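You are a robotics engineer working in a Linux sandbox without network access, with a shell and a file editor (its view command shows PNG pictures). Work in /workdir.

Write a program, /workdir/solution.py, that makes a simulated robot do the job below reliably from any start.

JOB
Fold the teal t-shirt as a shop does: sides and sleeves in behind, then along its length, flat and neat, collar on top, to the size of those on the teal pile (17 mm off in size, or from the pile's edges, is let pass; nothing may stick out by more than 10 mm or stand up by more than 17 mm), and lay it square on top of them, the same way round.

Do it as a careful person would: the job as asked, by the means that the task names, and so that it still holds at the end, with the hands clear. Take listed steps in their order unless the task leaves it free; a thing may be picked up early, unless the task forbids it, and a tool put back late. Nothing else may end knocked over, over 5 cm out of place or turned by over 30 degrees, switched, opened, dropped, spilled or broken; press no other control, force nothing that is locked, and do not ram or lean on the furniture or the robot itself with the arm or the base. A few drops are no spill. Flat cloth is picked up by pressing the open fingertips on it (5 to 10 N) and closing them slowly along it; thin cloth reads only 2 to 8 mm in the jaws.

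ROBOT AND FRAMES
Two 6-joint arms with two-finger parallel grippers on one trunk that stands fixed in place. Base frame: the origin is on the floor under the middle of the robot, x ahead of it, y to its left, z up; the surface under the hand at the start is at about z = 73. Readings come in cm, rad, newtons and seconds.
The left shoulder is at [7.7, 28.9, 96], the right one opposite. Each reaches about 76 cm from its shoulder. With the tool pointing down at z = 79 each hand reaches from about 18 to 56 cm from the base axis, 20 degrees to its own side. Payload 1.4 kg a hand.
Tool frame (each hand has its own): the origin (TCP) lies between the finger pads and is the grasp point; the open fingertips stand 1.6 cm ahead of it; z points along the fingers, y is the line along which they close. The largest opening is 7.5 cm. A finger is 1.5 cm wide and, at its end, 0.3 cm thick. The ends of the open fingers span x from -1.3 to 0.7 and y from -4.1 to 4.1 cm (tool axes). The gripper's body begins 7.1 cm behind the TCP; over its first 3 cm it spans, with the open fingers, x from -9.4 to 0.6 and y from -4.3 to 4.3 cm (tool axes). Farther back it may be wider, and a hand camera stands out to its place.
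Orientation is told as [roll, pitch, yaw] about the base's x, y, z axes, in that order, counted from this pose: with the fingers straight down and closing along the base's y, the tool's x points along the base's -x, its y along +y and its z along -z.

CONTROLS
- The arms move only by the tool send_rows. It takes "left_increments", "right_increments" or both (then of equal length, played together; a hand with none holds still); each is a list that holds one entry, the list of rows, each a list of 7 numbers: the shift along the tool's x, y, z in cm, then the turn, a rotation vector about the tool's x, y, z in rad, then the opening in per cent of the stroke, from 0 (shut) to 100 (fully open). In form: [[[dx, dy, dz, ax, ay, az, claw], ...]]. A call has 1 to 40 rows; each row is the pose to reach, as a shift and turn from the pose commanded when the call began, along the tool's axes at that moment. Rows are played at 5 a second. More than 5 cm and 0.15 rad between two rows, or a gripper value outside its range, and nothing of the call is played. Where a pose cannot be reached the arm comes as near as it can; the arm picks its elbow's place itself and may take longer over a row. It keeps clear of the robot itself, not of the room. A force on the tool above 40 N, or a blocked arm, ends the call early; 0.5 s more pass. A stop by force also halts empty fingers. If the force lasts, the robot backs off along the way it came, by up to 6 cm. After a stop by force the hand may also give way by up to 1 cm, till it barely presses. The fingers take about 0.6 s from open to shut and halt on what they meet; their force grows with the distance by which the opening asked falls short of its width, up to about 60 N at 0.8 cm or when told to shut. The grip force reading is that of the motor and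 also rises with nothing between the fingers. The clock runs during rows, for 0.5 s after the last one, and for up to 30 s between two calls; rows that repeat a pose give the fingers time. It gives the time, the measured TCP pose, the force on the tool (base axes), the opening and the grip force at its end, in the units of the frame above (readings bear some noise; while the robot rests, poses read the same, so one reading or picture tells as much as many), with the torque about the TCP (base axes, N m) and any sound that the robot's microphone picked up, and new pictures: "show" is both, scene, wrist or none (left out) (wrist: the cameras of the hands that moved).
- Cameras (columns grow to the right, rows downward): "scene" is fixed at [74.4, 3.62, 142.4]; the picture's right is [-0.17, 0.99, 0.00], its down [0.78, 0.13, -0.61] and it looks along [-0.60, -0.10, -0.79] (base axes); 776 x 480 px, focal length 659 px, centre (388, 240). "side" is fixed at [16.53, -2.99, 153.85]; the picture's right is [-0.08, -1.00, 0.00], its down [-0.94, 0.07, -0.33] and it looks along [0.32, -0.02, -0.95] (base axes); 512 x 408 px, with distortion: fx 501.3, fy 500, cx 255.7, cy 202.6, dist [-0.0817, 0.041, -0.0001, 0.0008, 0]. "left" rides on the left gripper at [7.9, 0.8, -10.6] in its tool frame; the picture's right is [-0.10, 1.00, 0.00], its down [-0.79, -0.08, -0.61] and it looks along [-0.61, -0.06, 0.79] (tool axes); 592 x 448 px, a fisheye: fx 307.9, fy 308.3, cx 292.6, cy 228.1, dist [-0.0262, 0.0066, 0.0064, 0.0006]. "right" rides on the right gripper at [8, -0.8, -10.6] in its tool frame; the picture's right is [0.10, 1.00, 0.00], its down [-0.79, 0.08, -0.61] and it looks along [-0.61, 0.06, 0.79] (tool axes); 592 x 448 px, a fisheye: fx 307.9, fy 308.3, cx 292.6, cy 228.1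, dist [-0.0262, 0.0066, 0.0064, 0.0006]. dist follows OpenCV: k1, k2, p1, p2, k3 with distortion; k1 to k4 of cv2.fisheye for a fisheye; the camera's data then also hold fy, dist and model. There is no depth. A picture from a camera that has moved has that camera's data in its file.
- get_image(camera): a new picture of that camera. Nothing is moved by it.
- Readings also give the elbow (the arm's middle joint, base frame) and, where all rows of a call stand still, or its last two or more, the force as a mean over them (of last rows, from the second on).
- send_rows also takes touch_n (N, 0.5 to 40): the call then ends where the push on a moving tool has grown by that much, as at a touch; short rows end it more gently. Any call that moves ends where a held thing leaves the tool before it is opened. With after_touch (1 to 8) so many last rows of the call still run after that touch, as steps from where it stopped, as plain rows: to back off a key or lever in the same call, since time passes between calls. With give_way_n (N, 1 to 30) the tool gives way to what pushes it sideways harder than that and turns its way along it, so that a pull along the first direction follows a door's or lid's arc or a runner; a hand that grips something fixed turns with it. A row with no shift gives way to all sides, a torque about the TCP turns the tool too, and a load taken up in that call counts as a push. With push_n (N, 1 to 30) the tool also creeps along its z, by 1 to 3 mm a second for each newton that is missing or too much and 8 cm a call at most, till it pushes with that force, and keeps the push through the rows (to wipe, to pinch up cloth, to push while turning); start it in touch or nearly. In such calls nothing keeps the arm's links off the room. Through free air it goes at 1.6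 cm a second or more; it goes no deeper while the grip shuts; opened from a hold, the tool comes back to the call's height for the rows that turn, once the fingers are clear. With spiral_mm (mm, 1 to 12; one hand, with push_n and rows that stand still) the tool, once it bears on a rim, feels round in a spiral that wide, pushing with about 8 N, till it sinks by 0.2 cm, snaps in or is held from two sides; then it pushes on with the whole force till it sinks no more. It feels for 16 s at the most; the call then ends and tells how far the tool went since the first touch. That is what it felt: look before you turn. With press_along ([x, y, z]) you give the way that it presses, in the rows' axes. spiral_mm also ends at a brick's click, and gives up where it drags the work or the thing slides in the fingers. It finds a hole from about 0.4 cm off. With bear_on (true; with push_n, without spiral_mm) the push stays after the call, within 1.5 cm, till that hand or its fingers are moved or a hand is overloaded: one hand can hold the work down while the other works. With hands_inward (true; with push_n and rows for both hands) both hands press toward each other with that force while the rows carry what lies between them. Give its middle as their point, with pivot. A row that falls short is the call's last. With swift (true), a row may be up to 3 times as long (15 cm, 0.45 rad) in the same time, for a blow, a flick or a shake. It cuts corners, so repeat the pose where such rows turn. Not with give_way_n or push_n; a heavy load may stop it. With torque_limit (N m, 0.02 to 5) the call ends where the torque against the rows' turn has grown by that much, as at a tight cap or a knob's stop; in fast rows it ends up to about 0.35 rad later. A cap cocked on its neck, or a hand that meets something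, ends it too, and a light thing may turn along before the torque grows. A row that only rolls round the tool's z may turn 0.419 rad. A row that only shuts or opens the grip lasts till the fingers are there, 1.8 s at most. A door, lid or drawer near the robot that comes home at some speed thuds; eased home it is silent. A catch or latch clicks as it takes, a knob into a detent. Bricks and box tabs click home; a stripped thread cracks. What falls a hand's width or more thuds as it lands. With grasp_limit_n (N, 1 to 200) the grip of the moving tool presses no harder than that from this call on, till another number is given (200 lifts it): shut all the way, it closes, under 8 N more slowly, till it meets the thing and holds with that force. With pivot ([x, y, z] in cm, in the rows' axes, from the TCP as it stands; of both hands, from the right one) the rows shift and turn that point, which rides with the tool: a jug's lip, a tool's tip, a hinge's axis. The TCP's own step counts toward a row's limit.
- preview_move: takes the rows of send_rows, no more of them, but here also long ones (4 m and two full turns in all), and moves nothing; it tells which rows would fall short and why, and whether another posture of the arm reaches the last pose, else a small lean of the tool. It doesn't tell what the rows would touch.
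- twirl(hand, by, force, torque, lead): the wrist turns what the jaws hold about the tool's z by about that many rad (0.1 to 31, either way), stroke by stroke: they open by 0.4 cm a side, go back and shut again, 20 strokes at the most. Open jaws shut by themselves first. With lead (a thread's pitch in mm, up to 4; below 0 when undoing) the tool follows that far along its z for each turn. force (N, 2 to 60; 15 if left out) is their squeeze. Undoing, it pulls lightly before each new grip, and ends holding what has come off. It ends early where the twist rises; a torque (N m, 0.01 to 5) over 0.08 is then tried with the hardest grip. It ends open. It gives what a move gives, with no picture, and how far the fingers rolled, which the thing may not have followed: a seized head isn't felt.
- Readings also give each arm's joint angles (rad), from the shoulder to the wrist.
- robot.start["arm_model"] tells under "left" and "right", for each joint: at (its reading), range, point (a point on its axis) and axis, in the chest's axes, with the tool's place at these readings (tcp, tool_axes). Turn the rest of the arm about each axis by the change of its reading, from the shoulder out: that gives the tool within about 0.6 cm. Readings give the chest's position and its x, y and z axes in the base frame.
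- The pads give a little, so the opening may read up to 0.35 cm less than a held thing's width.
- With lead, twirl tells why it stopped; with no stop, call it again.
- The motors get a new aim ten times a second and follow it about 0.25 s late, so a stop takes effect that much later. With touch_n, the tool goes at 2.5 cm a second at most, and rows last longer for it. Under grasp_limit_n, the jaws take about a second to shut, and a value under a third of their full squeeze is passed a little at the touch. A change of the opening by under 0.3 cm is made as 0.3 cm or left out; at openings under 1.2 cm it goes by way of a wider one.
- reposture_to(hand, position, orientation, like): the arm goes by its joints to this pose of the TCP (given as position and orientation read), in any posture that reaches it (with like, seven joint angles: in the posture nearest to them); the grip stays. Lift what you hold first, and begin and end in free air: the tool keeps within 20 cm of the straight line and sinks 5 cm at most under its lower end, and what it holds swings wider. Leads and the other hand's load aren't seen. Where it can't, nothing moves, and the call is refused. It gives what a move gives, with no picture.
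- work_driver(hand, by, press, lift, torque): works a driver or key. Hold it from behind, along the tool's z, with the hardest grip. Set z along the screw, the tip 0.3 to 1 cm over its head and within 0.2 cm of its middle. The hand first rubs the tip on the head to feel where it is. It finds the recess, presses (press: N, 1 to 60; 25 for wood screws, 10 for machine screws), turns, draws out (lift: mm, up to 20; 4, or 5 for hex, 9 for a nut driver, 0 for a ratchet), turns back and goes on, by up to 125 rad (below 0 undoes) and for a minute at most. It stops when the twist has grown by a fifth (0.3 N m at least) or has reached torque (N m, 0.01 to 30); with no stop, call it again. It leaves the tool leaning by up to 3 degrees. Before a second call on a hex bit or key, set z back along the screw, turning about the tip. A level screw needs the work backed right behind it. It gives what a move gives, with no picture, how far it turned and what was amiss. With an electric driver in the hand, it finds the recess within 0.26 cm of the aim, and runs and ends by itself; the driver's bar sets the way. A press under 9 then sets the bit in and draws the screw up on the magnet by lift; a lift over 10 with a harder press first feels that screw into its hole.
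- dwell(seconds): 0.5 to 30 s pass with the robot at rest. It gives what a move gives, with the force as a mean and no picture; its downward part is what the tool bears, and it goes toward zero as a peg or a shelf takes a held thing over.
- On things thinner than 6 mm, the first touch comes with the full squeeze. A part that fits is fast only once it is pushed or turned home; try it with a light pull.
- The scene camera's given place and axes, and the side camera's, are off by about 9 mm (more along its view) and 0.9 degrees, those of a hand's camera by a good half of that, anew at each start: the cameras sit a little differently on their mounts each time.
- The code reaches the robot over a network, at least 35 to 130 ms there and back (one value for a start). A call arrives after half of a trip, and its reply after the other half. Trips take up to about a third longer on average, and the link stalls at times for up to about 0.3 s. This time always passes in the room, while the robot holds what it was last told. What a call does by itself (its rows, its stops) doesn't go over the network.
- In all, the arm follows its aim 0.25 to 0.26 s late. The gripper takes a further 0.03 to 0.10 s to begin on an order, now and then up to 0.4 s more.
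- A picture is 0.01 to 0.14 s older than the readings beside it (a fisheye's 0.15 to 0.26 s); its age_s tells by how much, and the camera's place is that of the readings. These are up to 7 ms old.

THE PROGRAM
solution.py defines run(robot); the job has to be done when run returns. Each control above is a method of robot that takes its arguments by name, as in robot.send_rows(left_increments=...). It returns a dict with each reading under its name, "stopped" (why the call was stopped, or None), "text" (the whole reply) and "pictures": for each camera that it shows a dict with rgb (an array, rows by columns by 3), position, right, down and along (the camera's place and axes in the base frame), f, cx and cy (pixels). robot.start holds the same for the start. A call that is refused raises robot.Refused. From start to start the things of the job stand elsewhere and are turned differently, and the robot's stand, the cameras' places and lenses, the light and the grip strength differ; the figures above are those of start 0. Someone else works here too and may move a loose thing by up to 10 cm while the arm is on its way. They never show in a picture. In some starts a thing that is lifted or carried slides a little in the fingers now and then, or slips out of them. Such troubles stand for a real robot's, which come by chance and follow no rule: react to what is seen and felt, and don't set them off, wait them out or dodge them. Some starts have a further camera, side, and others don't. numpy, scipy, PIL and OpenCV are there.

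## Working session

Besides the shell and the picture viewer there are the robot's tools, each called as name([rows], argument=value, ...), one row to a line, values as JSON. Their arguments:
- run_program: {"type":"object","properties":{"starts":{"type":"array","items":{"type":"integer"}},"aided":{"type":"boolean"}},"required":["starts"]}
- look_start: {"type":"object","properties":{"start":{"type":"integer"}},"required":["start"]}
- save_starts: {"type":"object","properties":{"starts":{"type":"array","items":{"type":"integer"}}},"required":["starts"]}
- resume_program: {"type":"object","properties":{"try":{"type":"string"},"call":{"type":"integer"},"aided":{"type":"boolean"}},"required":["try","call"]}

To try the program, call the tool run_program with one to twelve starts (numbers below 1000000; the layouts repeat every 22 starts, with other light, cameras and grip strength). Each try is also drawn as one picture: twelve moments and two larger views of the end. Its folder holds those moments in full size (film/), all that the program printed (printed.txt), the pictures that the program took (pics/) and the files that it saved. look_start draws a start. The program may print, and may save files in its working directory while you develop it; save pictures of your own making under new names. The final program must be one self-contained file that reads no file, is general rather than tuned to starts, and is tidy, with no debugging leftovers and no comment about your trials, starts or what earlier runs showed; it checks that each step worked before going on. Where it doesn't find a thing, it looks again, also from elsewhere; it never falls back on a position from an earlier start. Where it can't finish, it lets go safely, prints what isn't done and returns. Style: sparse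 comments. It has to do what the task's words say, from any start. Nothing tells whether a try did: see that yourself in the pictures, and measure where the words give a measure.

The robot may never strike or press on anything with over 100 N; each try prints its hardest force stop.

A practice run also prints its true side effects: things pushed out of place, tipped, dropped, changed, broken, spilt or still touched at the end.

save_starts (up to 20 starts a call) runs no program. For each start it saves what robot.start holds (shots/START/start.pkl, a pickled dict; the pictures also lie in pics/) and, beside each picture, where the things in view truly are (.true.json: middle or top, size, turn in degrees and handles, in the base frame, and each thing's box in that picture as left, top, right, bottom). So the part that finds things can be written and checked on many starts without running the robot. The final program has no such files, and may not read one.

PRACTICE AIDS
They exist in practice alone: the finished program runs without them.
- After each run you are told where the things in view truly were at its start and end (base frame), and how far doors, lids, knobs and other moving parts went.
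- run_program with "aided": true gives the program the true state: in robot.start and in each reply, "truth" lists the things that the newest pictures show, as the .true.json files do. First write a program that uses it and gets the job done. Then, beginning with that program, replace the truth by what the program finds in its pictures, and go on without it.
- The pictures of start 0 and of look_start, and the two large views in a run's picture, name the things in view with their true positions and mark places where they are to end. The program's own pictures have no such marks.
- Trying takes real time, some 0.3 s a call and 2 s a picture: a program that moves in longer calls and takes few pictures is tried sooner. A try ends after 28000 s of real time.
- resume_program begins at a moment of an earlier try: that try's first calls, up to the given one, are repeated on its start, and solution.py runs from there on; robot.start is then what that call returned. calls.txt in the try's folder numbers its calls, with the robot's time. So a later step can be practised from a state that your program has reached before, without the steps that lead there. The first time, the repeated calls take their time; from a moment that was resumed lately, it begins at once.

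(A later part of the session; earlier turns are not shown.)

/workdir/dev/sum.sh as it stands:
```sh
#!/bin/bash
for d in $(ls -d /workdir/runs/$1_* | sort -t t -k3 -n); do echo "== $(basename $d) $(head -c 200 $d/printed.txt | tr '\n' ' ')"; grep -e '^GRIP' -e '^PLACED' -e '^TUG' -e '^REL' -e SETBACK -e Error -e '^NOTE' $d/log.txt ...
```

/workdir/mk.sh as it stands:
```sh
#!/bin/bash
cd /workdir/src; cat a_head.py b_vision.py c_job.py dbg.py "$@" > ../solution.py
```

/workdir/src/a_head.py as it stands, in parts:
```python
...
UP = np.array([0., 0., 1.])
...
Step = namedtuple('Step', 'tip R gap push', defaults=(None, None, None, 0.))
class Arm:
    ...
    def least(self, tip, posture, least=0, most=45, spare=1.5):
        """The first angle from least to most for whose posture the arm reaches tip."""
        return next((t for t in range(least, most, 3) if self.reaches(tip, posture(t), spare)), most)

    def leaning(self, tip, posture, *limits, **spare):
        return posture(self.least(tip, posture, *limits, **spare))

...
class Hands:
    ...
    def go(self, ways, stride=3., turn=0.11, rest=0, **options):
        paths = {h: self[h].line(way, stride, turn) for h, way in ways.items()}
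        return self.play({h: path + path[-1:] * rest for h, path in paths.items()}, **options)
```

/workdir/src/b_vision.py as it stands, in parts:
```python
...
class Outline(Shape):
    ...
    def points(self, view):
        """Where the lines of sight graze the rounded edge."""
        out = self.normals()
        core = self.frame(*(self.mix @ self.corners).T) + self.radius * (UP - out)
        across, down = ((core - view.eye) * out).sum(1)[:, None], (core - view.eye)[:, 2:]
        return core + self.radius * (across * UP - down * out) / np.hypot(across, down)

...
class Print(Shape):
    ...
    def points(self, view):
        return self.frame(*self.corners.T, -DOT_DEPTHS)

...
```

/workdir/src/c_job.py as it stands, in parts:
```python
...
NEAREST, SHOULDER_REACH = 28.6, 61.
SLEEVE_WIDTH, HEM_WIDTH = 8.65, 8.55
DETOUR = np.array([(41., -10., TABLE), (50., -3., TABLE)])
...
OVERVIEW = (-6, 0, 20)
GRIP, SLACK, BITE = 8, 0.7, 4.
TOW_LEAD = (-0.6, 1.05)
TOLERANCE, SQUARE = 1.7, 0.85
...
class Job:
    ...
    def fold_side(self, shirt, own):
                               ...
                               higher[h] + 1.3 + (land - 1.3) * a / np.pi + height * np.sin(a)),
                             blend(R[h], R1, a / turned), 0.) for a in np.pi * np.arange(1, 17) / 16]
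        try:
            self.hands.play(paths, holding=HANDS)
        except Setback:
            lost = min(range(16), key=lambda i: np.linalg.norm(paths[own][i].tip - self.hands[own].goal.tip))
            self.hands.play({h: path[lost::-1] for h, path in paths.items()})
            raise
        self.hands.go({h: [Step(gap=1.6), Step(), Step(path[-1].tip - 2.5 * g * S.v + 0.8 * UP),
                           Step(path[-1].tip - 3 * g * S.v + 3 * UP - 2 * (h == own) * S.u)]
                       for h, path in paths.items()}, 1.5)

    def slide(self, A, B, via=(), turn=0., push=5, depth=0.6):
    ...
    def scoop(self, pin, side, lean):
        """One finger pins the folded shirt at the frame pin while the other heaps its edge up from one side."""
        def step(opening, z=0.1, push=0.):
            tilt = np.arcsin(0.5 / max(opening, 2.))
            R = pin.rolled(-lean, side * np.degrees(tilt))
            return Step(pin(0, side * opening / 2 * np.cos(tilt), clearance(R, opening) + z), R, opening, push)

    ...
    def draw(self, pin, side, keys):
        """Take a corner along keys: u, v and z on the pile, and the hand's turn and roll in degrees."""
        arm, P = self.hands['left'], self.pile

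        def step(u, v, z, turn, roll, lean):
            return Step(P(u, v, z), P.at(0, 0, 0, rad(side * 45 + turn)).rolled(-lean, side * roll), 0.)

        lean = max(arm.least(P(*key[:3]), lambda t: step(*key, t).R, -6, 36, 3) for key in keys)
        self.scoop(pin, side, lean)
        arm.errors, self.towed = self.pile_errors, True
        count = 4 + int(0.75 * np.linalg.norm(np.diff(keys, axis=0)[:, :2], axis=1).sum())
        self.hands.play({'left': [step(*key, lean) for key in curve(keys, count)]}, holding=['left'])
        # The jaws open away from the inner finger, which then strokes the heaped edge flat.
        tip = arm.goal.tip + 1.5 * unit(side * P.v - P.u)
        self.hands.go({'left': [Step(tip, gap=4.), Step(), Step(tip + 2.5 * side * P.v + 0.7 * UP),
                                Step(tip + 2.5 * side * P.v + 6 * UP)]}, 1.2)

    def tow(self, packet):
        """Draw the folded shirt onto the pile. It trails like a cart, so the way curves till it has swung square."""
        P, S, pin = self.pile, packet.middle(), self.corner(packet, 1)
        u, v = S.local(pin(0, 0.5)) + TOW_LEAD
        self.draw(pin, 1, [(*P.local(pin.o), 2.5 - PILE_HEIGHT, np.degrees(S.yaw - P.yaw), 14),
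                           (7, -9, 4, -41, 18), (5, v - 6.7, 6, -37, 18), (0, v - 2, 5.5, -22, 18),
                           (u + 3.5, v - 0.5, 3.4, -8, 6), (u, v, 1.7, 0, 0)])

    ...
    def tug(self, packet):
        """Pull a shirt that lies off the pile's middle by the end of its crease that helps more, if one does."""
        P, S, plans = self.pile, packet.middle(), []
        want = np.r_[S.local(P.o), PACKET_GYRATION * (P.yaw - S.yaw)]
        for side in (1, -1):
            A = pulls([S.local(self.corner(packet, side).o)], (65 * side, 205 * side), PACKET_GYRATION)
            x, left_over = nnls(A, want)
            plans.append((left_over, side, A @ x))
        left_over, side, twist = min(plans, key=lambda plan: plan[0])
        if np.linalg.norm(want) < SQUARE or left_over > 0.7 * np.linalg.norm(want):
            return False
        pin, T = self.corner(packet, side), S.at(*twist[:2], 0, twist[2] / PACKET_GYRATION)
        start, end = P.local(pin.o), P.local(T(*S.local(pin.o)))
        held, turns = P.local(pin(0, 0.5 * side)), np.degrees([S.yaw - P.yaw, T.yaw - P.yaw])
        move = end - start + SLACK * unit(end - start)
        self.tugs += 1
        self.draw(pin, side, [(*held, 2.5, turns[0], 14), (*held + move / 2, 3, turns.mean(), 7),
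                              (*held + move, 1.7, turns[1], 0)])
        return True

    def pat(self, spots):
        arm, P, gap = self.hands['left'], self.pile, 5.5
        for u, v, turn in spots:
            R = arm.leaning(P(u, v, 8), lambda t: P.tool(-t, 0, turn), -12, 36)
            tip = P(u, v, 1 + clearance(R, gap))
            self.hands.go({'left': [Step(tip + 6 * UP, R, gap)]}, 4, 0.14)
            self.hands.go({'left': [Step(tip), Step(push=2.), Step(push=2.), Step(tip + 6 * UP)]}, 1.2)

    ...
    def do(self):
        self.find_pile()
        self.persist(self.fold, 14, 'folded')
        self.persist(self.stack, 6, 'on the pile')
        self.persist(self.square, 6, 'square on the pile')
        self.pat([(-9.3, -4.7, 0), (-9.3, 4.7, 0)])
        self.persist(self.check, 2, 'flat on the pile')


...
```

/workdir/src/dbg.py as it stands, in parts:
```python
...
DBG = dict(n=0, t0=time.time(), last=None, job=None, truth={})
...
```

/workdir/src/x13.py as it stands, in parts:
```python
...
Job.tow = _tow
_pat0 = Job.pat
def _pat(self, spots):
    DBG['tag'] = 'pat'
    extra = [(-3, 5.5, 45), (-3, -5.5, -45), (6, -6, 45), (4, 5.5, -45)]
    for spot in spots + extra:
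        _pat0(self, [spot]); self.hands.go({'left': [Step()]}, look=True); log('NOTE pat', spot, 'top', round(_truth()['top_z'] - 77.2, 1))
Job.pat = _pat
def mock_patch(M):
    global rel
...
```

```bash
cd /workdir; cp src/a_head.py dev/a_head_037.py; cp src/c_job.py dev/c_job_037.py; python3 - <<'E'
import re
p='/workdir/src/c_job.py'; s=open(p).read()
def rep(a,b):
    global s
    assert s.count(a)==1,a
    s=s.replace(a,b)
rep("SLEEVE_WIDTH, HEM_WIDTH = 8.65, 8.55","SLEEVE_WIDTH, HEM_WIDTH = 8.7, 8.55")
rep("GRIP, SLACK, BITE = 8, 0.7, 4.\nTOW_LEAD = (-0.6, 1.05)","GRIP, SLACK, BITE, HEAP = 8, 0.7, 4., 0.68\nTOW_LEAD = (0., 1.)")
rep("""        self.hands.go({h: [Step(gap=1.6), Step(), Step(path[-1].tip - 2.5 * g * S.v + 0.8 * UP),
                           Step(path[-1].tip - 3 * g * S.v + 3 * UP - 2 * (h == own) * S.u)]
                       for h, path in paths.items()}, 1.5)
""","""        # The opened fingers stroke the pinched edges over, so that they unroll.
        cuff, hem = paths[own][-1].tip - 2.5 * g * S.v, paths[other][-1].tip - 3.8 * g * S.v - higher[other] / 2 * UP
        strokes = {own: (cuff + 0.8 * UP, cuff - 0.5 * g * S.v - 2 * S.u + 3 * UP),
                   other: (hem - 0.1 * UP, hem - 0.5 * g * S.v + 3 * UP)}
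        self.hands.go({h: [Step(gap=1.6), Step(), *map(Step, tips)] for h, tips in strokes.items()}, 1.5)
""")
rep("""        lean = max(arm.least(P(*key[:3]), lambda t: step(*key, t).R, -6, 36, 3) for key in keys)
        self.scoop(pin, side, lean)
        arm.errors, self.towed = self.pile_errors, True
""","""        # Near the shoulder the wrist leans away from it, to make room for the camera.
        upright = int(min(-6, np.linalg.norm((P(*keys[-1][:2]) - arm.points[0])[:2]) - 30))
        lean = max(arm.least(P(*key[:3]), lambda t: step(*key, t).R, upright, 36, 3) for key in keys)
        self.scoop(pin, side, lean)
        arm.errors, self.towed = self.pile_errors, True
        # A thin hold lies nearer to the tip of the corner and has to go farther.
        keys = np.array(keys)
        keys[-2:, :2] += np.outer([0.7, 1], [-1, side]) * np.clip(2.2 * (HEAP - arm.gap), -0.4, 0.5)
""")
rep("""                           (7, -9, 4, -41, 18), (5, v - 6.7, 6, -37, 18), (0, v - 2, 5.5, -22, 18),
                           (u + 3.5, v - 0.5, 3.4, -8, 6), (u, v, 1.7, 0, 0)])""","""                           (8, -9, 4, -41, 18), (6, v - 6.25, 6, -37, 18), (0.75, v - 1.55, 5.5, -22, 18),
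                           (u + 3.5, v - 0.35, 3.4, -8, 6), (u, v, 1.7, 0, 0)])""")
rep("left_over > 0.7 * np","left_over > 0.8 * np")
rep("self.pat([(-9.3, -4.7, 0), (-9.3, 4.7, 0)])","self.pat()")
rep("""    def pat(self, spots):
""","""    def pat(self):
        \"\"\"Press the crease and the sides flat.\"\"\"
""")
rep("for u, v, turn in spots:\n            R = arm.leaning(P(u, v, 8)","for u, v, turn in ((-9.3, -4.7, 0), (-9.3, 4.7, 0), (-3, 5.5, 45), (-3, -5.5, -45)):\n            R = arm.leaning(P(u, v, 8)")
open(p,'w').write(s)
s=open('/workdir/src/x13.py').read()
s=s[:s.index('_pat0 = Job.pat')]+'''_pat0 = Job.pat
def _pat(self):
    DBG['tag'] = 'pat'; _pat0(self)
Job.pat = _pat
def mock_patch(M):
    global rel
    rel = lambda: None; DBG["mock"] = True
'''
open('/workdir/src/x14.py','w').write(s)
E
./mk.sh x14.py; python3 dev/mock2.py q 0 1 2 3 25 4 5 8 9 11 12 16 19 2>&1 | grep -v "^GRIP\|^WAY\|^PLACED" | cut -c1-200
```

```text
The shirt is folded and lies on the pile.
== 0 #93 go_home t=219.2
#7 pinch t=20.8 gap 2.6 at 0/10 stand 0.6 elbow 37
#8 pinch t=22.0 gap 4.6 at 0/3 stand 0.6 elbow 40
#9 pinch t=23.2 gap 4.6 at 0/3 stand 0.6 elbow 40
#10 pinch t=24.4 gap 4.6 at 0/3 stand 0.6 elbow 40
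TUG 1 [[-8.6, 5.3], [-8.9, 6.5], [-9.1, 7.6]]
TUG 1 [[-8.6, 5.3], [-8.9, 6.5], [-9.1, 7.6]]
TUG 1 [[-8.6, 5.3], [-8.9, 6.5], [-9.1, 7.6]]
The shirt is folded and lies on the pile.
== 1 #94 go_home t=222.0
#50 survey t=122.0 gap 51.6 at 2/3 stand 15.7 elbow 43 lean 7
TUG -1 [[-8.3, -5.7], [-8.8, -6.6], [-9.3, -7.6]]
TUG -1 [[-8.3, -5.7], [-8.8, -6.6], [-9.3, -7.6]]
TUG -1 [[-8.3, -5.7], [-8.8, -6.6], [-9.3, -7.6]]
The shirt is folded and lies on the pile.
== 2 #94 go_home t=222.0
TUG 1 [[-8.6, 5.3], [-8.9, 6.5], [-9.1, 7.6]]
TUG 1 [[-8.6, 5.3], [-8.9, 6.5], [-9.1, 7.6]]
TUG 1 [[-8.6, 5.3], [-8.9, 6.5], [-9.1, 7.6]]
The shirt is folded and lies on the pile.
== 3 #93 go_home t=220.0
#6 fold_side t=19.4 gap 1.3 at 15/18 stand 1.3 swift elbow 37
#7 pinch t=21.8 gap 2.1 at 0/9 stand 0.7 elbow 40
#8 pinch t=23.0 gap 3.8 at 0/3 stand 0.7 elbow 43
#9 pinch t=24.2 gap 3.8 at 0/3 stand 0.7 elbow 43
#10 pinch t=25.4 gap 3.8 at 0/3 stand 0.7 elbow 43
#11 pinch t=26.4 gap 0.8 at 1/2 stand 2.0 swift elbow 41
TUG -1 [[-8.3, -5.7], [-8.8, -6.6], [-9.3, -7.6]]
TUG -1 [[-8.3, -5.7], [-8.8, -6.6], [-9.3, -7.6]]
TUG -1 [[-8.3, -5.7], [-8.8, -6.6], [-9.3, -7.6]]
The shirt is folded and lies on the pile.
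== 25 #93 go_home t=220.0
#6 fold_side t=19.4 gap 1.3 at 15/18 stand 1.3 swift elbow 37
#7 pinch t=21.8 gap 2.1 at 0/9 stand 0.7 elbow 40
#8 pinch t=23.0 gap 3.8 at 0/3 stand 0.7 elbow 43
#9 pinch t=24.2 gap 3.8 at 0/3 stand 0.7 elbow 43
#10 pinch t=25.4 gap 3.8 at 0/3 stand 0.7 elbow 43
#11 pinch t=26.4 gap 0.8 at 1/2 stand 2.0 swift elbow 41
TUG -1 [[-8.3, -5.7], [-8.8, -6.6], [-9.3, -7.6]]
TUG -1 [[-8.3, -5.7], [-8.8, -6.6], [-9.3, -7.6]]
TUG -1 [[-8.3, -5.7], [-8.8, -6.6], [-9.3, -7.6]]
The shirt is folded and lies on the pile.
== 4 #98 go_home t=235.4
#9 fold_side t=27.6 gap 1.0 at 15/18 stand 1.3 swift elbow 35
#10 pinch t=30.0 gap 1.8 at 0/9 stand 0.7 elbow 38
#11 pinch t=31.2 gap 3.5 at 0/3 stand 0.7 elbow 41
#12 pinch t=32.4 gap 3.5 at 0/3 stand 0.7 elbow 41
#13 pinch t=33.6 gap 3.5 at 0/3 stand 0.7 elbow 41
#14 pinch t=34.6 gap 0.5 at 1/2 stand 2.0 swift elbow 41
TUG 1 [[-8.6, 5.3], [-8.9, 6.5], [-9.1, 7.6]]
TUG 1 [[-8.6, 5.3], [-8.9, 6.5], [-9.1, 7.6]]
TUG 1 [[-8.6, 5.3], [-8.9, 6.5], [-9.1, 7.6]]
The shirt is folded and lies on the pile.
== 5 #94 go_home t=222.6
TUG -1 [[-8.3, -5.7], [-8.8, -6.6], [-9.3, -7.6]]
TUG -1 [[-8.3, -5.7], [-8.8, -6.6], [-9.3, -7.6]]
TUG -1 [[-8.3, -5.7], [-8.8, -6.6], [-9.3, -7.6]]
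The shirt is folded and lies on the pile.
== 8 #93 go_home t=219.4
#7 pinch t=21.8 gap 2.8 at 0/10 stand 0.8 elbow 40
#8 pinch t=23.0 gap 4.8 at 0/3 stand 0.8 elbow 44
#9 pinch t=24.2 gap 4.8 at 0/3 stand 0.8 elbow 44
#10 pinch t=25.4 gap 4.8 at 0/3 stand 0.8 elbow 44
TUG 1 [[-8.6, 5.3], [-8.9, 6.5], [-9.1, 7.6]]
TUG 1 [[-8.6, 5.3], [-8.9, 6.5], [-9.1, 7.6]]
TUG 1 [[-8.6, 5.3], [-8.9, 6.5], [-9.1, 7.6]]
The shirt is folded and lies on the pile.
== 9 #94 go_home t=221.6
#16 pinch t=41.4 gap 2.7 at 0/10 stand 0.8 elbow 40
#17 pinch t=42.6 gap 4.8 at 0/3 stand 0.8 elbow 43
#18 pinch t=43.8 gap 4.8 at 0/3 stand 0.8 elbow 43
#19 pinch t=45.0 gap 4.8 at 0/3 stand 0.8 elbow 43
TUG -1 [[-8.3, -5.7], [-8.8, -6.6], [-9.3, -7.6]]
TUG -1 [[-8.3, -5.7], [-8.8, -6.6], [-9.3, -7.6]]
TUG -1 [[-8.3, -5.7], [-8.8, -6.6], [-9.3, -7.6]]
The shirt is folded and lies on the pile.
== 11 #94 go_home t=222.2
#7 pinch t=20.2 gap 2.3 at 0/10 stand 0.8 elbow 37
#8 pinch t=21.4 gap 4.3 at 0/3 stand 0.8 elbow 40
#9 pinch t=22.6 gap 4.3 at 0/3 stand 0.8 elbow 40
#10 pinch t=23.8 gap 4.3 at 0/3 stand 0.8 elbow 40
TUG -1 [[-8.3, -5.7], [-8.8, -6.6], [-9.3, -7.6]]
TUG -1 [[-8.3, -5.7], [-8.8, -6.6], [-9.3, -7.6]]
TUG -1 [[-8.3, -5.7], [-8.8, -6.6], [-9.3, -7.6]]
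The shirt is folded and lies on the pile.
== 12 #94 go_home t=222.2
#16 pinch t=40.8 gap 2.8 at 0/10 stand 0.6 elbow 40
#17 pinch t=42.0 gap 4.9 at 0/3 stand 0.6 elbow 43
#18 pinch t=43.2 gap 4.9 at 0/3 stand 0.6 elbow 43
#19 pinch t=44.4 gap 4.9 at 0/3 stand 0.5 elbow 43
TUG 1 [[-8.6, 5.3], [-8.9, 6.5], [-9.1, 7.6]]
TUG 1 [[-8.6, 5.3], [-8.9, 6.5], [-9.1, 7.6]]
TUG 1 [[-8.6, 5.3], [-8.9, 6.5], [-9.1, 7.6]]
The shirt is folded and lies on the pile.
== 16 #93 go_home t=219.0
TUG 1 [[-8.6, 5.3], [-8.9, 6.5], [-9.1, 7.6]]
TUG 1 [[-8.6, 5.3], [-8.9, 6.5], [-9.1, 7.6]]
TUG 1 [[-8.6, 5.3], [-8.9, 6.5], [-9.1, 7.6]]
The shirt is folded and lies on the pile.
== 19 #94 go_home t=223.0
TUG -1 [[-8.3, -5.7], [-8.8, -6.6], [-9.3, -7.6]]
TUG -1 [[-8.3, -5.7], [-8.8, -6.6], [-9.3, -7.6]]
TUG -1 [[-8.3, -5.7], [-8.8, -6.6], [-9.3, -7.6]]
```

run_program(starts=[286,290,292,296,289,129,2,306,128,297,295,272], aided=true)

```text
start 286: the program ran to its end; ended at 201 s after 72 calls; force stops 0; side effects: none; picture: runs/038_start286/film.png
truly, at the start (base frame, cm): teal t-shirt middle [48.6, -5.9, 73.2], its own corners (two of the hem, then the upper outer ends) [[23.1, -18.7, 73.2], [28.3, 14.2, 73.2], [63.9, 17.2, 73.3], [56.0, -32.6, 73.3]], the middle of its top edge [68.6, -9.1, 73.2], 100% lying open; folded teal t-shirt middle [43.7, 36.8, 76.1], turned -108.0 degrees; folded teal t-shirt middle [44.3, 35.9, 74.0], turned -111.0 degrees
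truly, at the end (base frame, cm): teal t-shirt middle [41.8, 36.1, 78.4], its own corners (two of the hem, then the upper outer ends) [[49.4, 35.0, 78.1], [48.3, 30.0, 78.7], [42.2, 37.5, 78.7], [45.1, 36.4, 77.8]], the middle of its top edge [52.6, 31.5, 77.3], 29% lying open; folded teal t-shirt middle [43.7, 36.8, 76.1], turned -108.0 degrees; folded teal t-shirt middle [44.3, 35.9, 74.0], turned -111.0 degrees
Not done: the shirt lies on the pile, but an edge is 24 mm off

start 290: the program ran to its end; ended at 209 s after 75 calls; force stops 0; side effects: none; picture: runs/038_start290/film.png
truly, at the start (base frame, cm): teal t-shirt middle [43.4, 9.3, 73.2], its own corners (two of the hem, then the upper outer ends) [[17.3, -2.2, 73.2], [24.2, 30.3, 73.2], [59.8, 31.6, 73.3], [49.4, -17.8, 73.3]], the middle of its top edge [63.2, 5.1, 73.2], 100% lying open
truly, at the end (base frame, cm): teal t-shirt middle [39.4, 59.5, 78.3], its own corners (two of the hem, then the upper outer ends) [[46.9, 63.1, 78.0], [48.1, 60.2, 78.6], [40.6, 59.2, 77.6], [37.7, 61.2, 78.5]], the middle of its top edge [50.5, 63.1, 77.3], 29% lying open
The shirt is folded and lies on the pile.

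start 292: the program ran to its end; ended at 195 s after 71 calls; force stops 0; side effects: none; picture: runs/038_start292/film.png
truly, at the start (base frame, cm): teal t-shirt middle [50.6, 0.9, 73.2], its own corners (two of the hem, then the upper outer ends) [[25.8, -13.2, 73.2], [29.3, 19.9, 73.2], [64.7, 24.8, 73.3], [59.4, -25.4, 73.3]], the middle of its top edge [70.8, -1.2, 73.2], 100% lying open; folded teal t-shirt middle [46.9, 41.3, 76.1], turned -78.0 degrees; folded teal t-shirt middle [48.3, 41.4, 74.0], turned -80.0 degrees
truly, at the end (base frame, cm): teal t-shirt middle [46.0, 40.6, 78.2], its own corners (two of the hem, then the upper outer ends) [[54.7, 42.5, 78.0], [53.5, 27.6, 74.5], [49.4, 38.6, 77.7], [42.7, 45.4, 78.0]], the middle of its top edge [57.1, 43.1, 77.3], 31% lying open; folded teal t-shirt middle [46.9, 41.3, 76.1], turned -78.0 degrees; folded teal t-shirt middle [48.3, 41.4, 74.0], turned -80.0 degrees
The shirt is folded and lies on the pile.

start 296: the program ran to its end; ended at 262 s after 93 calls; force stops 0; side effects: none; picture: runs/038_start296/film.png
truly, at the start (base frame, cm): teal t-shirt middle [42.4, 9.3, 73.2], its own corners (two of the hem, then the upper outer ends) [[16.7, -3.1, 73.2], [22.5, 29.7, 73.2], [58.1, 32.2, 73.3], [49.4, -17.5, 73.3]], the middle of its top edge [62.4, 5.8, 73.2], 100% lying open; folded teal t-shirt middle [40.6, 59.8, 76.1], turned -88.0 degrees; folded teal t-shirt middle [41.7, 59.1, 74.0], turned -91.0 degrees
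truly, at the end (base frame, cm): teal t-shirt middle [39.8, 59.3, 78.3], its own corners (two of the hem, then the upper outer ends) [[48.9, 63.2, 78.1], [49.2, 55.9, 78.4], [41.1, 58.6, 77.6], [39.5, 60.8, 77.6]], the middle of its top edge [50.9, 59.6, 77.3], 29% lying open
The shirt is folded and lies on the pile.

start 289: the program ran to its end; ended at 204 s after 73 calls; force stops 0; side effects: none; picture: runs/038_start289/film.png
truly, at the start (base frame, cm): teal t-shirt middle [46.7, -8.5, 73.2], its own corners (two of the hem, then the upper outer ends) [[31.1, -32.4, 73.2], [19.0, -1.4, 73.2], [48.2, 19.2, 73.3], [66.5, -27.8, 73.3]], the middle of its top edge [65.6, -1.1, 73.2], 100% lying open; folded teal t-shirt middle [32.0, 32.0, 76.1], turned -82.0 degrees; folded teal t-shirt middle [33.3, 31.8, 74.0], turned -85.0 degrees
truly, at the end (base frame, cm): teal t-shirt middle [29.8, 31.9, 78.4], its own corners (two of the hem, then the upper outer ends) [[38.2, 33.8, 78.1], [37.4, 31.0, 78.0], [32.0, 33.3, 78.1], [26.7, 32.5, 77.6]], the middle of its top edge [41.5, 33.6, 77.3], 28% lying open; folded teal t-shirt middle [32.0, 32.0, 76.1], turned -82.0 degrees; folded teal t-shirt middle [33.3, 31.8, 74.0], turned -85.0 degrees
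The shirt is folded and lies on the pile.

start 129: the program ran to its end; ended at 210 s after 71 calls; force stops 0; side effects: none; picture: runs/038_start129/film.png
truly, at the start (base frame, cm): teal t-shirt middle [43.3, -3.4, 73.2], its own corners (two of the hem, then the upper outer ends) [[17.4, -15.3, 73.2], [23.7, 17.3, 73.2], [59.4, 19.2, 73.3], [49.8, -30.4, 73.3]], the middle of its top edge [63.2, -7.3, 73.2], 100% lying open; folded teal t-shirt middle [34.0, 49.2, 76.1], turned -59.0 degrees; folded teal t-shirt middle [35.2, 48.7, 74.0], turned -62.0 degrees
truly, at the end (base frame, cm): teal t-shirt middle [33.3, 48.8, 78.4], its own corners (two of the hem, then the upper outer ends) [[40.1, 56.0, 78.5], [41.6, 52.7, 78.0], [37.9, 43.9, 78.3], [29.3, 50.0, 78.1]], the middle of its top edge [42.5, 54.3, 77.8], 28% lying open; folded teal t-shirt middle [33.7, 49.3, 76.1], turned -58.0 degrees; folded teal t-shirt middle [35.1, 48.7, 74.0], turned -62.0 degrees
The shirt is folded and lies on the pile.

start 2: the program ran to its end; ended at 205 s after 70 calls; force stops 0; side effects: none; picture: runs/038_start2/film.png
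truly, at the start (base frame, cm): teal t-shirt middle [49.4, -9.8, 73.2], its own corners (two of the hem, then the upper outer ends) [[32.5, -32.8, 73.2], [22.2, -1.2, 73.2], [52.4, 17.7, 73.3], [68.1, -30.2, 73.3]], the middle of its top edge [68.7, -3.5, 73.2], 100% lying open; folded teal t-shirt middle [35.9, 41.8, 76.1], turned -90.0 degrees; folded teal t-shirt middle [37.0, 40.9, 74.0], turned -92.0 degrees
truly, at the end (base frame, cm): teal t-shirt middle [34.8, 41.6, 78.3], its own corners (two of the hem, then the upper outer ends) [[42.2, 42.2, 78.6], [42.5, 38.8, 77.9], [37.3, 41.0, 77.8], [34.1, 43.7, 78.1]], the middle of its top edge [47.1, 41.9, 77.5], 30% lying open; folded teal t-shirt middle [35.9, 41.8, 76.1], turned -90.0 degrees; folded teal t-shirt middle [37.0, 40.9, 74.0], turned -92.0 degrees
The shirt is folded and lies on the pile.

start 306: the program ran to its end; ended at 189 s after 72 calls; force stops 0; side effects: none; picture: runs/038_start306/film.png
truly, at the start (base frame, cm): teal t-shirt middle [51.7, -2.0, 73.2], its own corners (two of the hem, then the upper outer ends) [[30.6, -21.2, 73.2], [26.8, 11.9, 73.2], [60.3, 24.3, 73.3], [65.9, -25.8, 73.3]], the middle of its top edge [71.9, 0.2, 73.2], 100% lying open; folded teal t-shirt middle [37.5, 42.2, 76.1], turned -71.0 degrees; folded teal t-shirt middle [38.8, 42.1, 74.0], turned -73.0 degrees
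truly, at the end (base frame, cm): teal t-shirt middle [36.5, 41.7, 78.3], its own corners (two of the hem, then the upper outer ends) [[43.6, 47.0, 78.1], [45.9, 40.3, 78.1], [38.9, 40.3, 77.7], [35.7, 44.5, 78.2]], the middle of its top edge [47.3, 46.6, 77.3], 30% lying open; folded teal t-shirt middle [37.3, 42.4, 76.1], turned -70.0 degrees; folded teal t-shirt middle [38.8, 42.1, 74.0], turned -73.0 degrees
The shirt is folded and lies on the pile.

start 128: the program ran to its end; ended at 264 s after 95 calls; force stops 0; side effects: none; picture: runs/038_start128/film.png
truly, at the start (base frame, cm): teal t-shirt middle [42.9, 5.2, 73.2], its own corners (two of the hem, then the upper outer ends) [[17.8, -8.3, 73.2], [22.1, 24.7, 73.2], [57.5, 28.8, 73.3], [51.0, -21.3, 73.3]], the middle of its top edge [63.0, 2.6, 73.2], 100% lying open; folded teal t-shirt middle [43.5, 47.5, 76.1], turned -119.0 degrees; folded teal t-shirt middle [43.8, 46.8, 74.0], turned -122.0 degrees
truly, at the end (base frame, cm): teal t-shirt middle [42.4, 47.9, 78.3], its own corners (two of the hem, then the upper outer ends) [[52.4, 47.0, 78.7], [49.0, 41.0, 78.3], [45.9, 47.7, 77.6], [40.8, 51.1, 77.8]], the middle of its top edge [52.1, 42.9, 77.4], 29% lying open; folded teal t-shirt middle [44.0, 47.8, 76.1], turned -123.0 degrees; folded teal t-shirt middle [43.9, 46.8, 74.0], turned -123.0 degrees
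The shirt is folded and lies on the pile.

start 297: the program ran to its end; ended at 200 s after 71 calls; force stops 0; side effects: none; picture: runs/038_start297/film.png
truly, at the start (base frame, cm): teal t-shirt middle [51.4, -2.6, 73.2], its own corners (two of the hem, then the upper outer ends) [[30.0, -21.4, 73.2], [26.8, 11.7, 73.2], [60.4, 23.6, 73.3], [65.3, -26.7, 73.3]], the middle of its top edge [71.6, -0.7, 73.2], 100% lying open
truly, at the end (base frame, cm): teal t-shirt middle [52.1, 45.7, 78.3], its own corners (two of the hem, then the upper outer ends) [[60.8, 49.7, 78.1], [61.0, 44.9, 78.0], [54.8, 42.7, 78.2], [45.9, 49.7, 78.4]], the middle of its top edge [62.8, 49.6, 77.3], 29% lying open; folded teal t-shirt middle [53.0, 46.7, 76.1], turned -74.0 degrees; folded teal t-shirt middle [54.5, 46.7, 74.0], turned -78.0 degrees
The shirt is folded and lies on the pile.

start 295: the program ran to its end; ended at 229 s after 75 calls; force stops 0; side effects: none; picture: runs/038_start295/film.png
truly, at the start (base frame, cm): teal t-shirt middle [47.3, 10.7, 73.2], its own corners (two of the hem, then the upper outer ends) [[24.4, -6.3, 73.2], [23.9, 27.0, 73.2], [58.4, 36.1, 73.3], [59.2, -14.3, 73.3]], the middle of its top edge [67.6, 11.0, 73.2], 100% lying open; folded teal t-shirt middle [30.8, 44.9, 76.1], turned -85.0 degrees; folded teal t-shirt middle [32.2, 44.5, 74.0], turned -88.0 degrees
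truly, at the end (base frame, cm): teal t-shirt middle [30.0, 45.1, 78.3], its own corners (two of the hem, then the upper outer ends) [[37.8, 45.6, 78.0], [38.6, 41.0, 78.1], [31.5, 46.9, 78.2], [31.0, 47.7, 78.0]], the middle of its top edge [41.8, 45.2, 77.3], 31% lying open; folded teal t-shirt middle [30.8, 44.9, 76.1], turned -85.0 degrees; folded teal t-shirt middle [32.2, 44.5, 74.0], turned -88.0 degrees
The shirt is folded and lies on the pile.

start 272: the program ran to its end; ended at 214 s after 74 calls; force stops 0; side effects: none; picture: runs/038_start272/film.png
truly, at the start (base frame, cm): teal t-shirt middle [47.6, -15.5, 73.2], its own corners (two of the hem, then the upper outer ends) [[24.6, -32.3, 73.2], [24.3, 1.0, 73.2], [58.9, 9.8, 73.3], [59.3, -40.6, 73.3]], the middle of its top edge [67.9, -15.4, 73.2], 100% lying open; folded teal t-shirt middle [38.9, 30.3, 76.1], turned -83.0 degrees; folded teal t-shirt middle [40.2, 30.1, 74.0], turned -85.0 degrees
truly, at the end (base frame, cm): teal t-shirt middle [36.1, 29.9, 78.3], its own corners (two of the hem, then the upper outer ends) [[42.5, 32.8, 78.1], [43.4, 28.0, 77.8], [36.0, 26.9, 78.4], [37.7, 30.7, 77.6]], the middle of its top edge [49.0, 32.2, 77.3], 32% lying open; folded teal t-shirt middle [38.5, 30.9, 76.1], turned -80.0 degrees; folded teal t-shirt middle [40.2, 30.2, 74.0], turned -85.0 degrees
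The shirt is folded and lies on the pile.
```

```bash
cd /workdir; bash dev/sum.sh 038; python3 dev/t38.py 038; python3 dev/t48.py 038; python3 dev/t37.py 038 -1
```

```text
== 038_start2 The shirt is folded and lies on the pile. 
GRIP [ 10.38 -28.65] -30.0 w [17.9, 20.0, 18.7]
PLACED tow [ 0.61 -0.27] -2.9 edges [-0.03  1.    0.98  0.43] | centre [-1.1, -0.2, 1.2] neck [11.3, 0.1, 0.3] top 3.5
PLACED pat [ 0.44 -0.04] -2.8 edges [0.15 0.86 0.96 0.54] | centre [-1.1, -0.2, 1.1] neck [11.2, 0.1, 0.3] top 2.9
== 038_start128 The shirt is folded and lies on the pile. 
GRIP [ 11.73 -26.43] -29.4 w [17.0, 19.7, 19.9]
PLACED tow [ 1.51 -0.79] 1.8 edges [-0.31  1.74  3.23  0.04] | centre [0.7, -0.6, 1.2] neck [11.6, 0.5, -0.2] top 3.5
TUG 1 [[-8.0, 5.0], [-8.9, 5.8], [-9.9, 6.5]]
PLACED tug [ 1.01 -0.33] 1.3 edges [-0.28  1.24  2.13  0.38] | centre [-0.1, -0.0, 1.2] neck [11.1, 1.1, 0.1] top 3.5
TUG 1 [[-7.8, 5.5], [-8.6, 6.0], [-9.3, 6.4]]
PLACED tug [ 0.8  -0.18] 3.9 edges [-0.34  1.13  1.83  0.88] | centre [-0.6, 0.0, 1.2] neck [10.3, 1.8, 0.2] top 3.5
TUG -1 [[-8.2, -6.5], [-9.1, -5.9], [-9.9, -5.3]]
PLACED pat [ 0.46 -0.7 ] -2.3 edges [-0.3   1.79  0.74  0.08] | centre [-1.4, -0.8, 1.1] neck [9.5, 0.3, 0.2] top 3.1
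== 038_start129 The shirt is folded and lies on the pile. 
GRIP [ 10.15 -27.77] -32.0 w [18.6, 18.8, 19.4]
PLACED tow [0.43 0.48] 1.9 edges [ 0.08 -0.21  1.29  1.07] | centre [-0.7, -0.2, 1.2] neck [10.0, -0.4, 0.6] top 3.4
PLACED pat [0.43 0.61] 2.1 edges [ 0.05 -0.31  1.26  1.26] | centre [-0.6, -0.2, 1.2] neck [10.1, -0.4, 0.6] top 3.3
== 038_start272 The shirt is folded and lies on the pile. 
GRIP [  9.15 -27.48] -33.6 w [19.3, 19.8, 17.0]
PLACED tow [-0.42  0.36] -0.7 edges [1.65 0.35 0.46 0.98] | centre [-2.5, -0.6, 1.1] neck [10.6, -0.5, 0.1] top 3.4
PLACED pat [0.47 0.49] -0.3 edges [1.32 0.25 0.73 1.17] | centre [-2.5, -0.6, 1.1] neck [10.6, -0.5, 0.1] top 3.2
== 038_start286 Not done: the shirt lies on the pile, but an edge is 24 mm off 
GRIP [ 11.24 -27.2 ] -30.3 w [18.3, 19.9, 18.8]
PLACED tow [-0.22 -1.25] -5.6 edges [ 0.5   2.46  0.61 -0.63] | centre [-1.6, -1.3, 1.3] neck [10.1, -2.3, 0.1] top 3.6
PLACED pat [-0.31 -1.16] -5.4 edges [ 0.7   2.4   0.54 -0.64] | centre [-1.6, -1.3, 1.2] neck [10.1, -2.3, 0.1] top 3.3
SETBACK Impasse('the shirt lies on the pile, but an edge is 24 mm off')
== 038_start289 The shirt is folded and lies on the pile. 
GRIP [ 11.47 -26.76] -34.6 w [17.3, 19.1, 19.0]
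PLACED tow [-0.48  0.04] -3.6 edges [ 0.73  0.52 -0.4   0.38] | centre [-2.2, 0.2, 1.2] neck [9.5, 0.3, 0.1] top 3.1
PLACED pat [-0.49  0.09] -3.3 edges [ 0.7   0.49 -0.35  0.47] | centre [-2.2, 0.2, 1.2] neck [9.6, 0.3, 0.1] top 3.0
== 038_start290 The shirt is folded and lies on the pile. 
GRIP [ 10.22 -26.94] -29.3 w [18.2, 19.6, 18.6]
PLACED tow [ 0.27 -0.45] -2.6 edges [0.38 1.14 0.94 0.08] | centre [-0.9, -0.5, 1.2] neck [10.9, -0.6, 0.1] top 3.0
PLACED pat [ 0.19 -0.35] -2.5 edges [0.43 1.12 0.91 0.19] | centre [-0.9, -0.5, 1.1] neck [10.8, -0.6, 0.1] top 3.0
== 038_start292 The shirt is folded and lies on the pile. 
GRIP [  5.98 -29.16] -35.2 w [17.3, 19.0, 18.5]
PLACED tow [ 0.17 -0.48] -2.8 edges [0.44 1.47 0.92 0.65] | centre [-1.0, -0.5, 1.1] neck [10.5, -0.3, 0.1] top 3.9
PLACED pat [ 0.05 -0.12] -2.4 edges [0.5  1.27 0.83 0.94] | centre [-1.0, -0.5, 1.0] neck [10.4, -0.4, 0.1] top 3.5
== 038_start295 The shirt is folded and lies on the pile. 
GRIP [  9.85 -28.15] -38.3 w [19.1, 20.8, 19.1]
PLACED tow [0.76 0.17] -0.3 edges [-0.32  0.92  1.25  1.63] | centre [-0.8, 0.3, 1.1] neck [11.1, -0.7, 0.1] top 3.4
PLACED pat [0.67 0.33] -0.1 edges [-0.25  0.72  1.13  1.73] | centre [-0.8, 0.3, 1.1] neck [11.0, -0.7, 0.1] top 3.2
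== 038_start296 The shirt is folded and lies on the pile. 
GRIP [ 11.25 -27.12] -30.3 w [19.0, 19.5, 19.9]
PLACED tow [ 0.37 -0.93] -3.2 edges [ 0.67  2.57  1.58 -0.05] | centre [0.3, -1.0, 1.2] neck [11.3, -1.9, -0.1] top 3.5
TUG 1 [[-7.1, 6.2], [-7.7, 6.7], [-8.4, 7.2]]
PLACED tug [ 0.37 -0.8 ] -1.1 edges [0.48 2.06 1.25 0.21] | centre [-0.3, -0.7, 1.2] neck [10.8, -1.0, 0.1] top 3.7
TUG 1 [[-8.6, 6.0], [-9.1, 6.6], [-9.5, 7.1]]
PLACED tug [ 0.25 -0.53] -0.6 edges [0.44 1.71 1.01 0.54] | centre [-0.8, -0.5, 1.2] neck [10.3, -0.7, 0.1] top 3.6
PLACED pat [ 0.09 -0.24] -0.1 edges [0.53 1.45 0.83 0.92] | centre [-0.8, -0.5, 1.1] neck [10.3, -0.6, 0.1] top 3.6
== 038_start297 The shirt is folded and lies on the pile. 
GRIP [  5.21 -28.62] -36.0 w [19.0, 19.5, 19.5]
PLACED tow [-0.13 -0.37] -2.5 edges [0.56 1.8  0.37 0.36] | centre [-1.1, -0.7, 1.2] neck [10.2, 0.1, 0.1] top 3.7
PLACED pat [ 0.   -0.04] -1.6 edges [0.57 1.34 0.81 0.98] | centre [-1.1, -0.7, 1.1] neck [10.2, 0.1, 0.1] top 3.1
== 038_start306 The shirt is folded and lies on the pile. 
GRIP [  9.4  -27.52] -30.3 w [18.7, 20.1, 18.4]
PLACED tow [0.29 0.12] -0.4 edges [0.05 0.91 0.95 1.06] | centre [-1.0, -0.3, 1.2] neck [11.0, 0.6, 0.1] top 3.3
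PLACED pat [0.4  0.09] 0.3 edges [-0.06  1.02  1.03  1.1 ] | centre [-1.0, -0.4, 1.1] neck [10.8, 0.5, 0.1] top 3.1
038_2 before [ 10.1 -27.8] -29(-29 -29) after [-0.3 -0.1] yaw 1.2 (side 0.4 end 2.3) corner [-11.4   8. ] pile [0. 0.] 0.0 P [36. 42.] 0 bulge 2.7
038_128 before [  9.8 -24.6] -30(-30 -29) after [ 1.2 -0.5] yaw 3.6 (side 2.6 end 5.0) corner [-9.5  7.2] pile [-0.   0.1] 0.0 P [44. 48.] 331 bulge 2.7
038_129 before [  8.8 -27.7] -30(-32 -29) after [-0.5  0.3] yaw 4.7 (side 3.8 end 5.8) corner [-10.4   8.8] pile [-0.2  0.2] 1.0 P [34. 49.] 31 bulge 2.7
038_272 before [  8.5 -26.2] -28(-29 -26) after [-1.8  0.6] yaw 1.3 (side 2.2 end 0.2) corner [-12.5   9. ] pile [-0.3  0.6] 3.0 P [39. 30.] 7 bulge 2.7
038_286 before [ 10.5 -26.3] -29(-30 -28) after [-1. -1.] yaw -2.4 (side -2.9 end -1.9) corner [-11.1   8.2] pile [0. 0.] 0.0 P [44. 37.] 342 bulge 2.7
038_289 before [ 10.6 -25.3] -34(-34 -32) after [-1.5  0.2] yaw -1.8 (side -2.3 end -1.1) corner [-11.5   8.9] pile [0. 0.] 0.0 P [32. 32.] 8 bulge 2.7
038_290 before [  9.  -26.4] -28(-28 -27) after [-0.7 -0.4] yaw -0.7 (side -1.5 end 0.2) corner [-10.8   8.7] pile [0. 0.] 0.0 P [40. 60.] 18 bulge 2.7
038_292 before [  5.9 -29.8] -34(-35 -32) after [-0.4 -0.4] yaw 0.0 (side -1.5 end 1.8) corner [-10.1   8.6] pile [0. 0.] 0.0 P [47. 41.] 12 bulge 2.7
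038_295 before [  8.8 -28.4] -38(-38 -40) after [-0.2  0.3] yaw 0.1 (side 0.4 end -0.2) corner [-9.8  9.5] pile [0. 0.] 0.0 P [31. 45.] 5 bulge 2.7
038_296 before [  9.7 -26.6] -32(-33 -31) after [ 0.5 -0.9] yaw -1.9 (side -2.1 end -1.7) corner [-9.1  8.5] pile [0. 0.] 0.0 P [41. 60.] 2 bulge 2.7
038_297 before [  4.6 -27.6] -37(-39 -35) after [-0.6  0.2] yaw -1.9 (side -2.4 end -1.2) corner [-10.1   9.2] pile [-0.1  0.2] 1.0 P [53. 46.] 15 bulge 2.7
038_306 before [  8.4 -26.6] -30(-30 -29) after [-0.6 -0. ] yaw 1.6 (side 1.5 end 1.7) corner [-11.1   8.5] pile [-0.1  0.3] 1.0 P [38. 42.] 19 bulge 2.7
038_2    r outer-edge   0.8 du  2.6 ez  0.28 ev -0.15 drift -1.02 w 0.52 -> v   2.6 z 1.7 | l outer-edge   0.8 du  2.8 ez  0.34 ev -0.19 drift -0.88 w 0.55 -> v   1.6 z 2.1
038_128  r outer-edge   0.4 du  3.2 ez  0.10 ev -0.32 drift -0.97 w 0.51 -> v   0.3 z 2.4 | l outer-edge   0.6 du  2.7 ez  0.42 ev -0.37 drift  0.36 w 0.39 -> v   4.6 z 3.4
038_129  r outer-edge   0.7 du  2.8 ez  0.82 ev -0.35 drift  0.21 w 0.38 -> v   2.5 z 2.4 | l outer-edge   0.4 du  3.4 ez  0.30 ev -0.12 drift -0.83 w 0.35 -> v   3.3 z 1.6
038_272  r outer-edge   0.4 du  3.1 ez  0.25 ev -0.21 drift -0.69 w 0.50 -> v   1.1 z 1.9 | l outer-edge   0.8 du  3.2 ez  0.20 ev -0.11 drift -0.61 w 0.37 -> v   1.8 z 1.4
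038_286  r outer-edge   1.2 du  2.8 ez  0.47 ev  0.18 drift -0.97 w 0.40 -> v   2.5 z 1.7 | l outer-edge   0.7 du  3.2 ez  0.53 ev -0.06 drift -0.35 w 0.40 -> v   1.9 z 1.2
038_289  r outer-edge  -0.5 du  2.4 ez -0.07 ev -0.60 drift -0.66 w 0.49 -> v   1.0 z 1.2 | l outer-edge   1.5 du  3.2 ez  0.59 ev -0.09 drift -0.48 w 0.35 -> v   0.9 z 2.3
038_290  r outer-edge   0.4 du  3.0 ez  0.60 ev -0.57 drift  0.24 w 0.48 -> v  -0.5 z 2.6 | l outer-edge   0.7 du  2.9 ez  0.43 ev  0.07 drift -0.86 w 0.41 -> v   2.8 z 1.2
038_292  r outer-edge   0.6 du  2.7 ez  0.63 ev -0.62 drift  0.37 w 0.51 -> v   6.9 z 1.1 | l outer-edge  -0.6 du  3.0 ez -0.13 ev -0.35 drift -0.62 w 0.46 -> v   1.6 z 1.3
038_295  r outer-edge   0.8 du  2.7 ez  0.18 ev -0.45 drift -0.88 w 1.11 -> v   1.7 z 1.7 | l outer-edge  -0.9 du  3.3 ez  0.28 ev -0.66 drift  0.68 w 0.40 -> v   2.4 z 2.6
038_296  r outer-edge   1.3 du  3.2 ez  0.45 ev  0.01 drift -0.93 w 0.35 -> v   2.4 z 1.8 | l outer-edge   0.9 du  3.5 ez  0.51 ev  0.20 drift -0.95 w 0.50 -> v   4.6 z 1.7
038_297  r outer-edge   0.2 du  2.9 ez  0.28 ev -0.20 drift -0.70 w 0.35 -> v   1.8 z 1.6 | l outer-edge   1.6 du  3.3 ez  0.49 ev -0.02 drift -0.66 w 0.35 -> v   1.9 z 2.0
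038_306  r outer-edge   1.0 du  2.8 ez  0.25 ev  0.01 drift -0.97 w 0.51 -> v   1.1 z 2.1 | l outer-edge   0.8 du  2.9 ez  0.29 ev  0.09 drift -0.97 w 0.36 -> v   2.0 z 1.5
038_2 69 ag 0.96 mid [ 0.44 -0.04] yaw -2.8 | true [ 0.6 -0.2] vc -0.1 yaw 0.0 | L [9.41 9.99 9.41] R [ -8.25 -10.09 -10.31] near [-10.69 -11.6  -11.1 ] neck 10.9 11.2
038_128 94 ag 0.96 mid [ 0.46 -0.7 ] yaw -2.3 | true [ 0.3  -0.79] vc -0.8 yaw 1.7 | L [8.13 9.53 9.25] R [ -8.31 -11.02 -11.24] near [-10.44 -11.14 -11.15] neck 10.4 9.5
038_129 70 ag 0.95 mid [0.43 0.61] yaw 2.1 | true [ 1.1  -0.21] vc 0.1 yaw 2.5 | L [ 9.38 10.54 10.71] R [-9.13 -9.14 -9.06] near [-11.06 -11.5  -10.59] neck 10.7 10.1
038_272 73 ag 0.71 mid [0.47 0.49] yaw -0.3 | true [-0.84 -0.57] vc -0.0 yaw -0.8 | L [ 9.79 10.62 10.18] R [-8.74 -9.7  -9.22] near [-12.77 -10.95 -10.32] neck 10.4 10.6
038_286 69 ag 0.93 mid [-0.31 -1.16] yaw -5.4 | true [ 0.11 -1.25] vc -1.0 yaw -3.0 | L [8.64 8.81 7.9 ] R [ -8.81 -10.99 -11.85] near [-11.22 -12.15 -12.01] neck 9.9 10.1
038_289 72 ag 0.96 mid [-0.49  0.09] yaw -3.3 | true [-0.49  0.21] vc 0.3 yaw -2.6 | L [9.18 9.92 9.29] R [-7.48 -9.82 -9.94] near [-11.83 -12.1  -12.15] neck 9.5 9.6
038_290 74 ag 0.96 mid [ 0.19 -0.35] yaw -2.5 | true [ 0.79 -0.54] vc -0.3 yaw -1.6 | L [9.43 9.64 9.15] R [ -8.82 -10.57 -10.41] near [-11.04 -11.88 -11.32] neck 10.6 10.8
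038_292 70 ag 0.91 mid [ 0.05 -0.12] yaw -2.4 | true [ 0.67 -0.5 ] vc -0.4 yaw -2.4 | L [ 9.15 10.39  9.77] R [ -8.44 -10.64 -10.72] near [-11.06 -11.95 -11.17] neck 10.4 10.4
038_295 74 ag 0.96 mid [0.67 0.33] yaw -0.1 | true [0.92 0.27] vc 0.3 yaw 0.2 | L [ 9.51 11.18 10.49] R [ -9.13 -10.12 -10.17] near [-10.4  -11.2  -10.79] neck 10.9 11.0
038_296 92 ag 0.95 mid [ 0.09 -0.24] yaw -0.1 | true [ 0.88 -0.47] vc -0.4 yaw 0.2 | L [ 8.87 10.36 10.37] R [ -9.34 -10.82 -10.9 ] near [-11.05 -11.98 -10.99] neck 10.5 10.3
038_297 70 ag 0.89 mid [ 0.   -0.04] yaw -1.6 | true [ 0.56 -0.71] vc -0.0 yaw -3.5 | L [ 9.47  9.97 10.43] R [ -8.64 -10.28 -10.79] near [-11.35 -12.02 -11.3 ] neck 10.4 10.2
038_306 71 ag 0.96 mid [0.4  0.09] yaw 0.3 | true [ 0.71 -0.38] vc -0.3 yaw 0.2 | L [ 9.2  10.55 10.16] R [ -8.93 -10.47  -9.77] near [-11.32 -11.39 -11.23] neck 10.6 10.8
```

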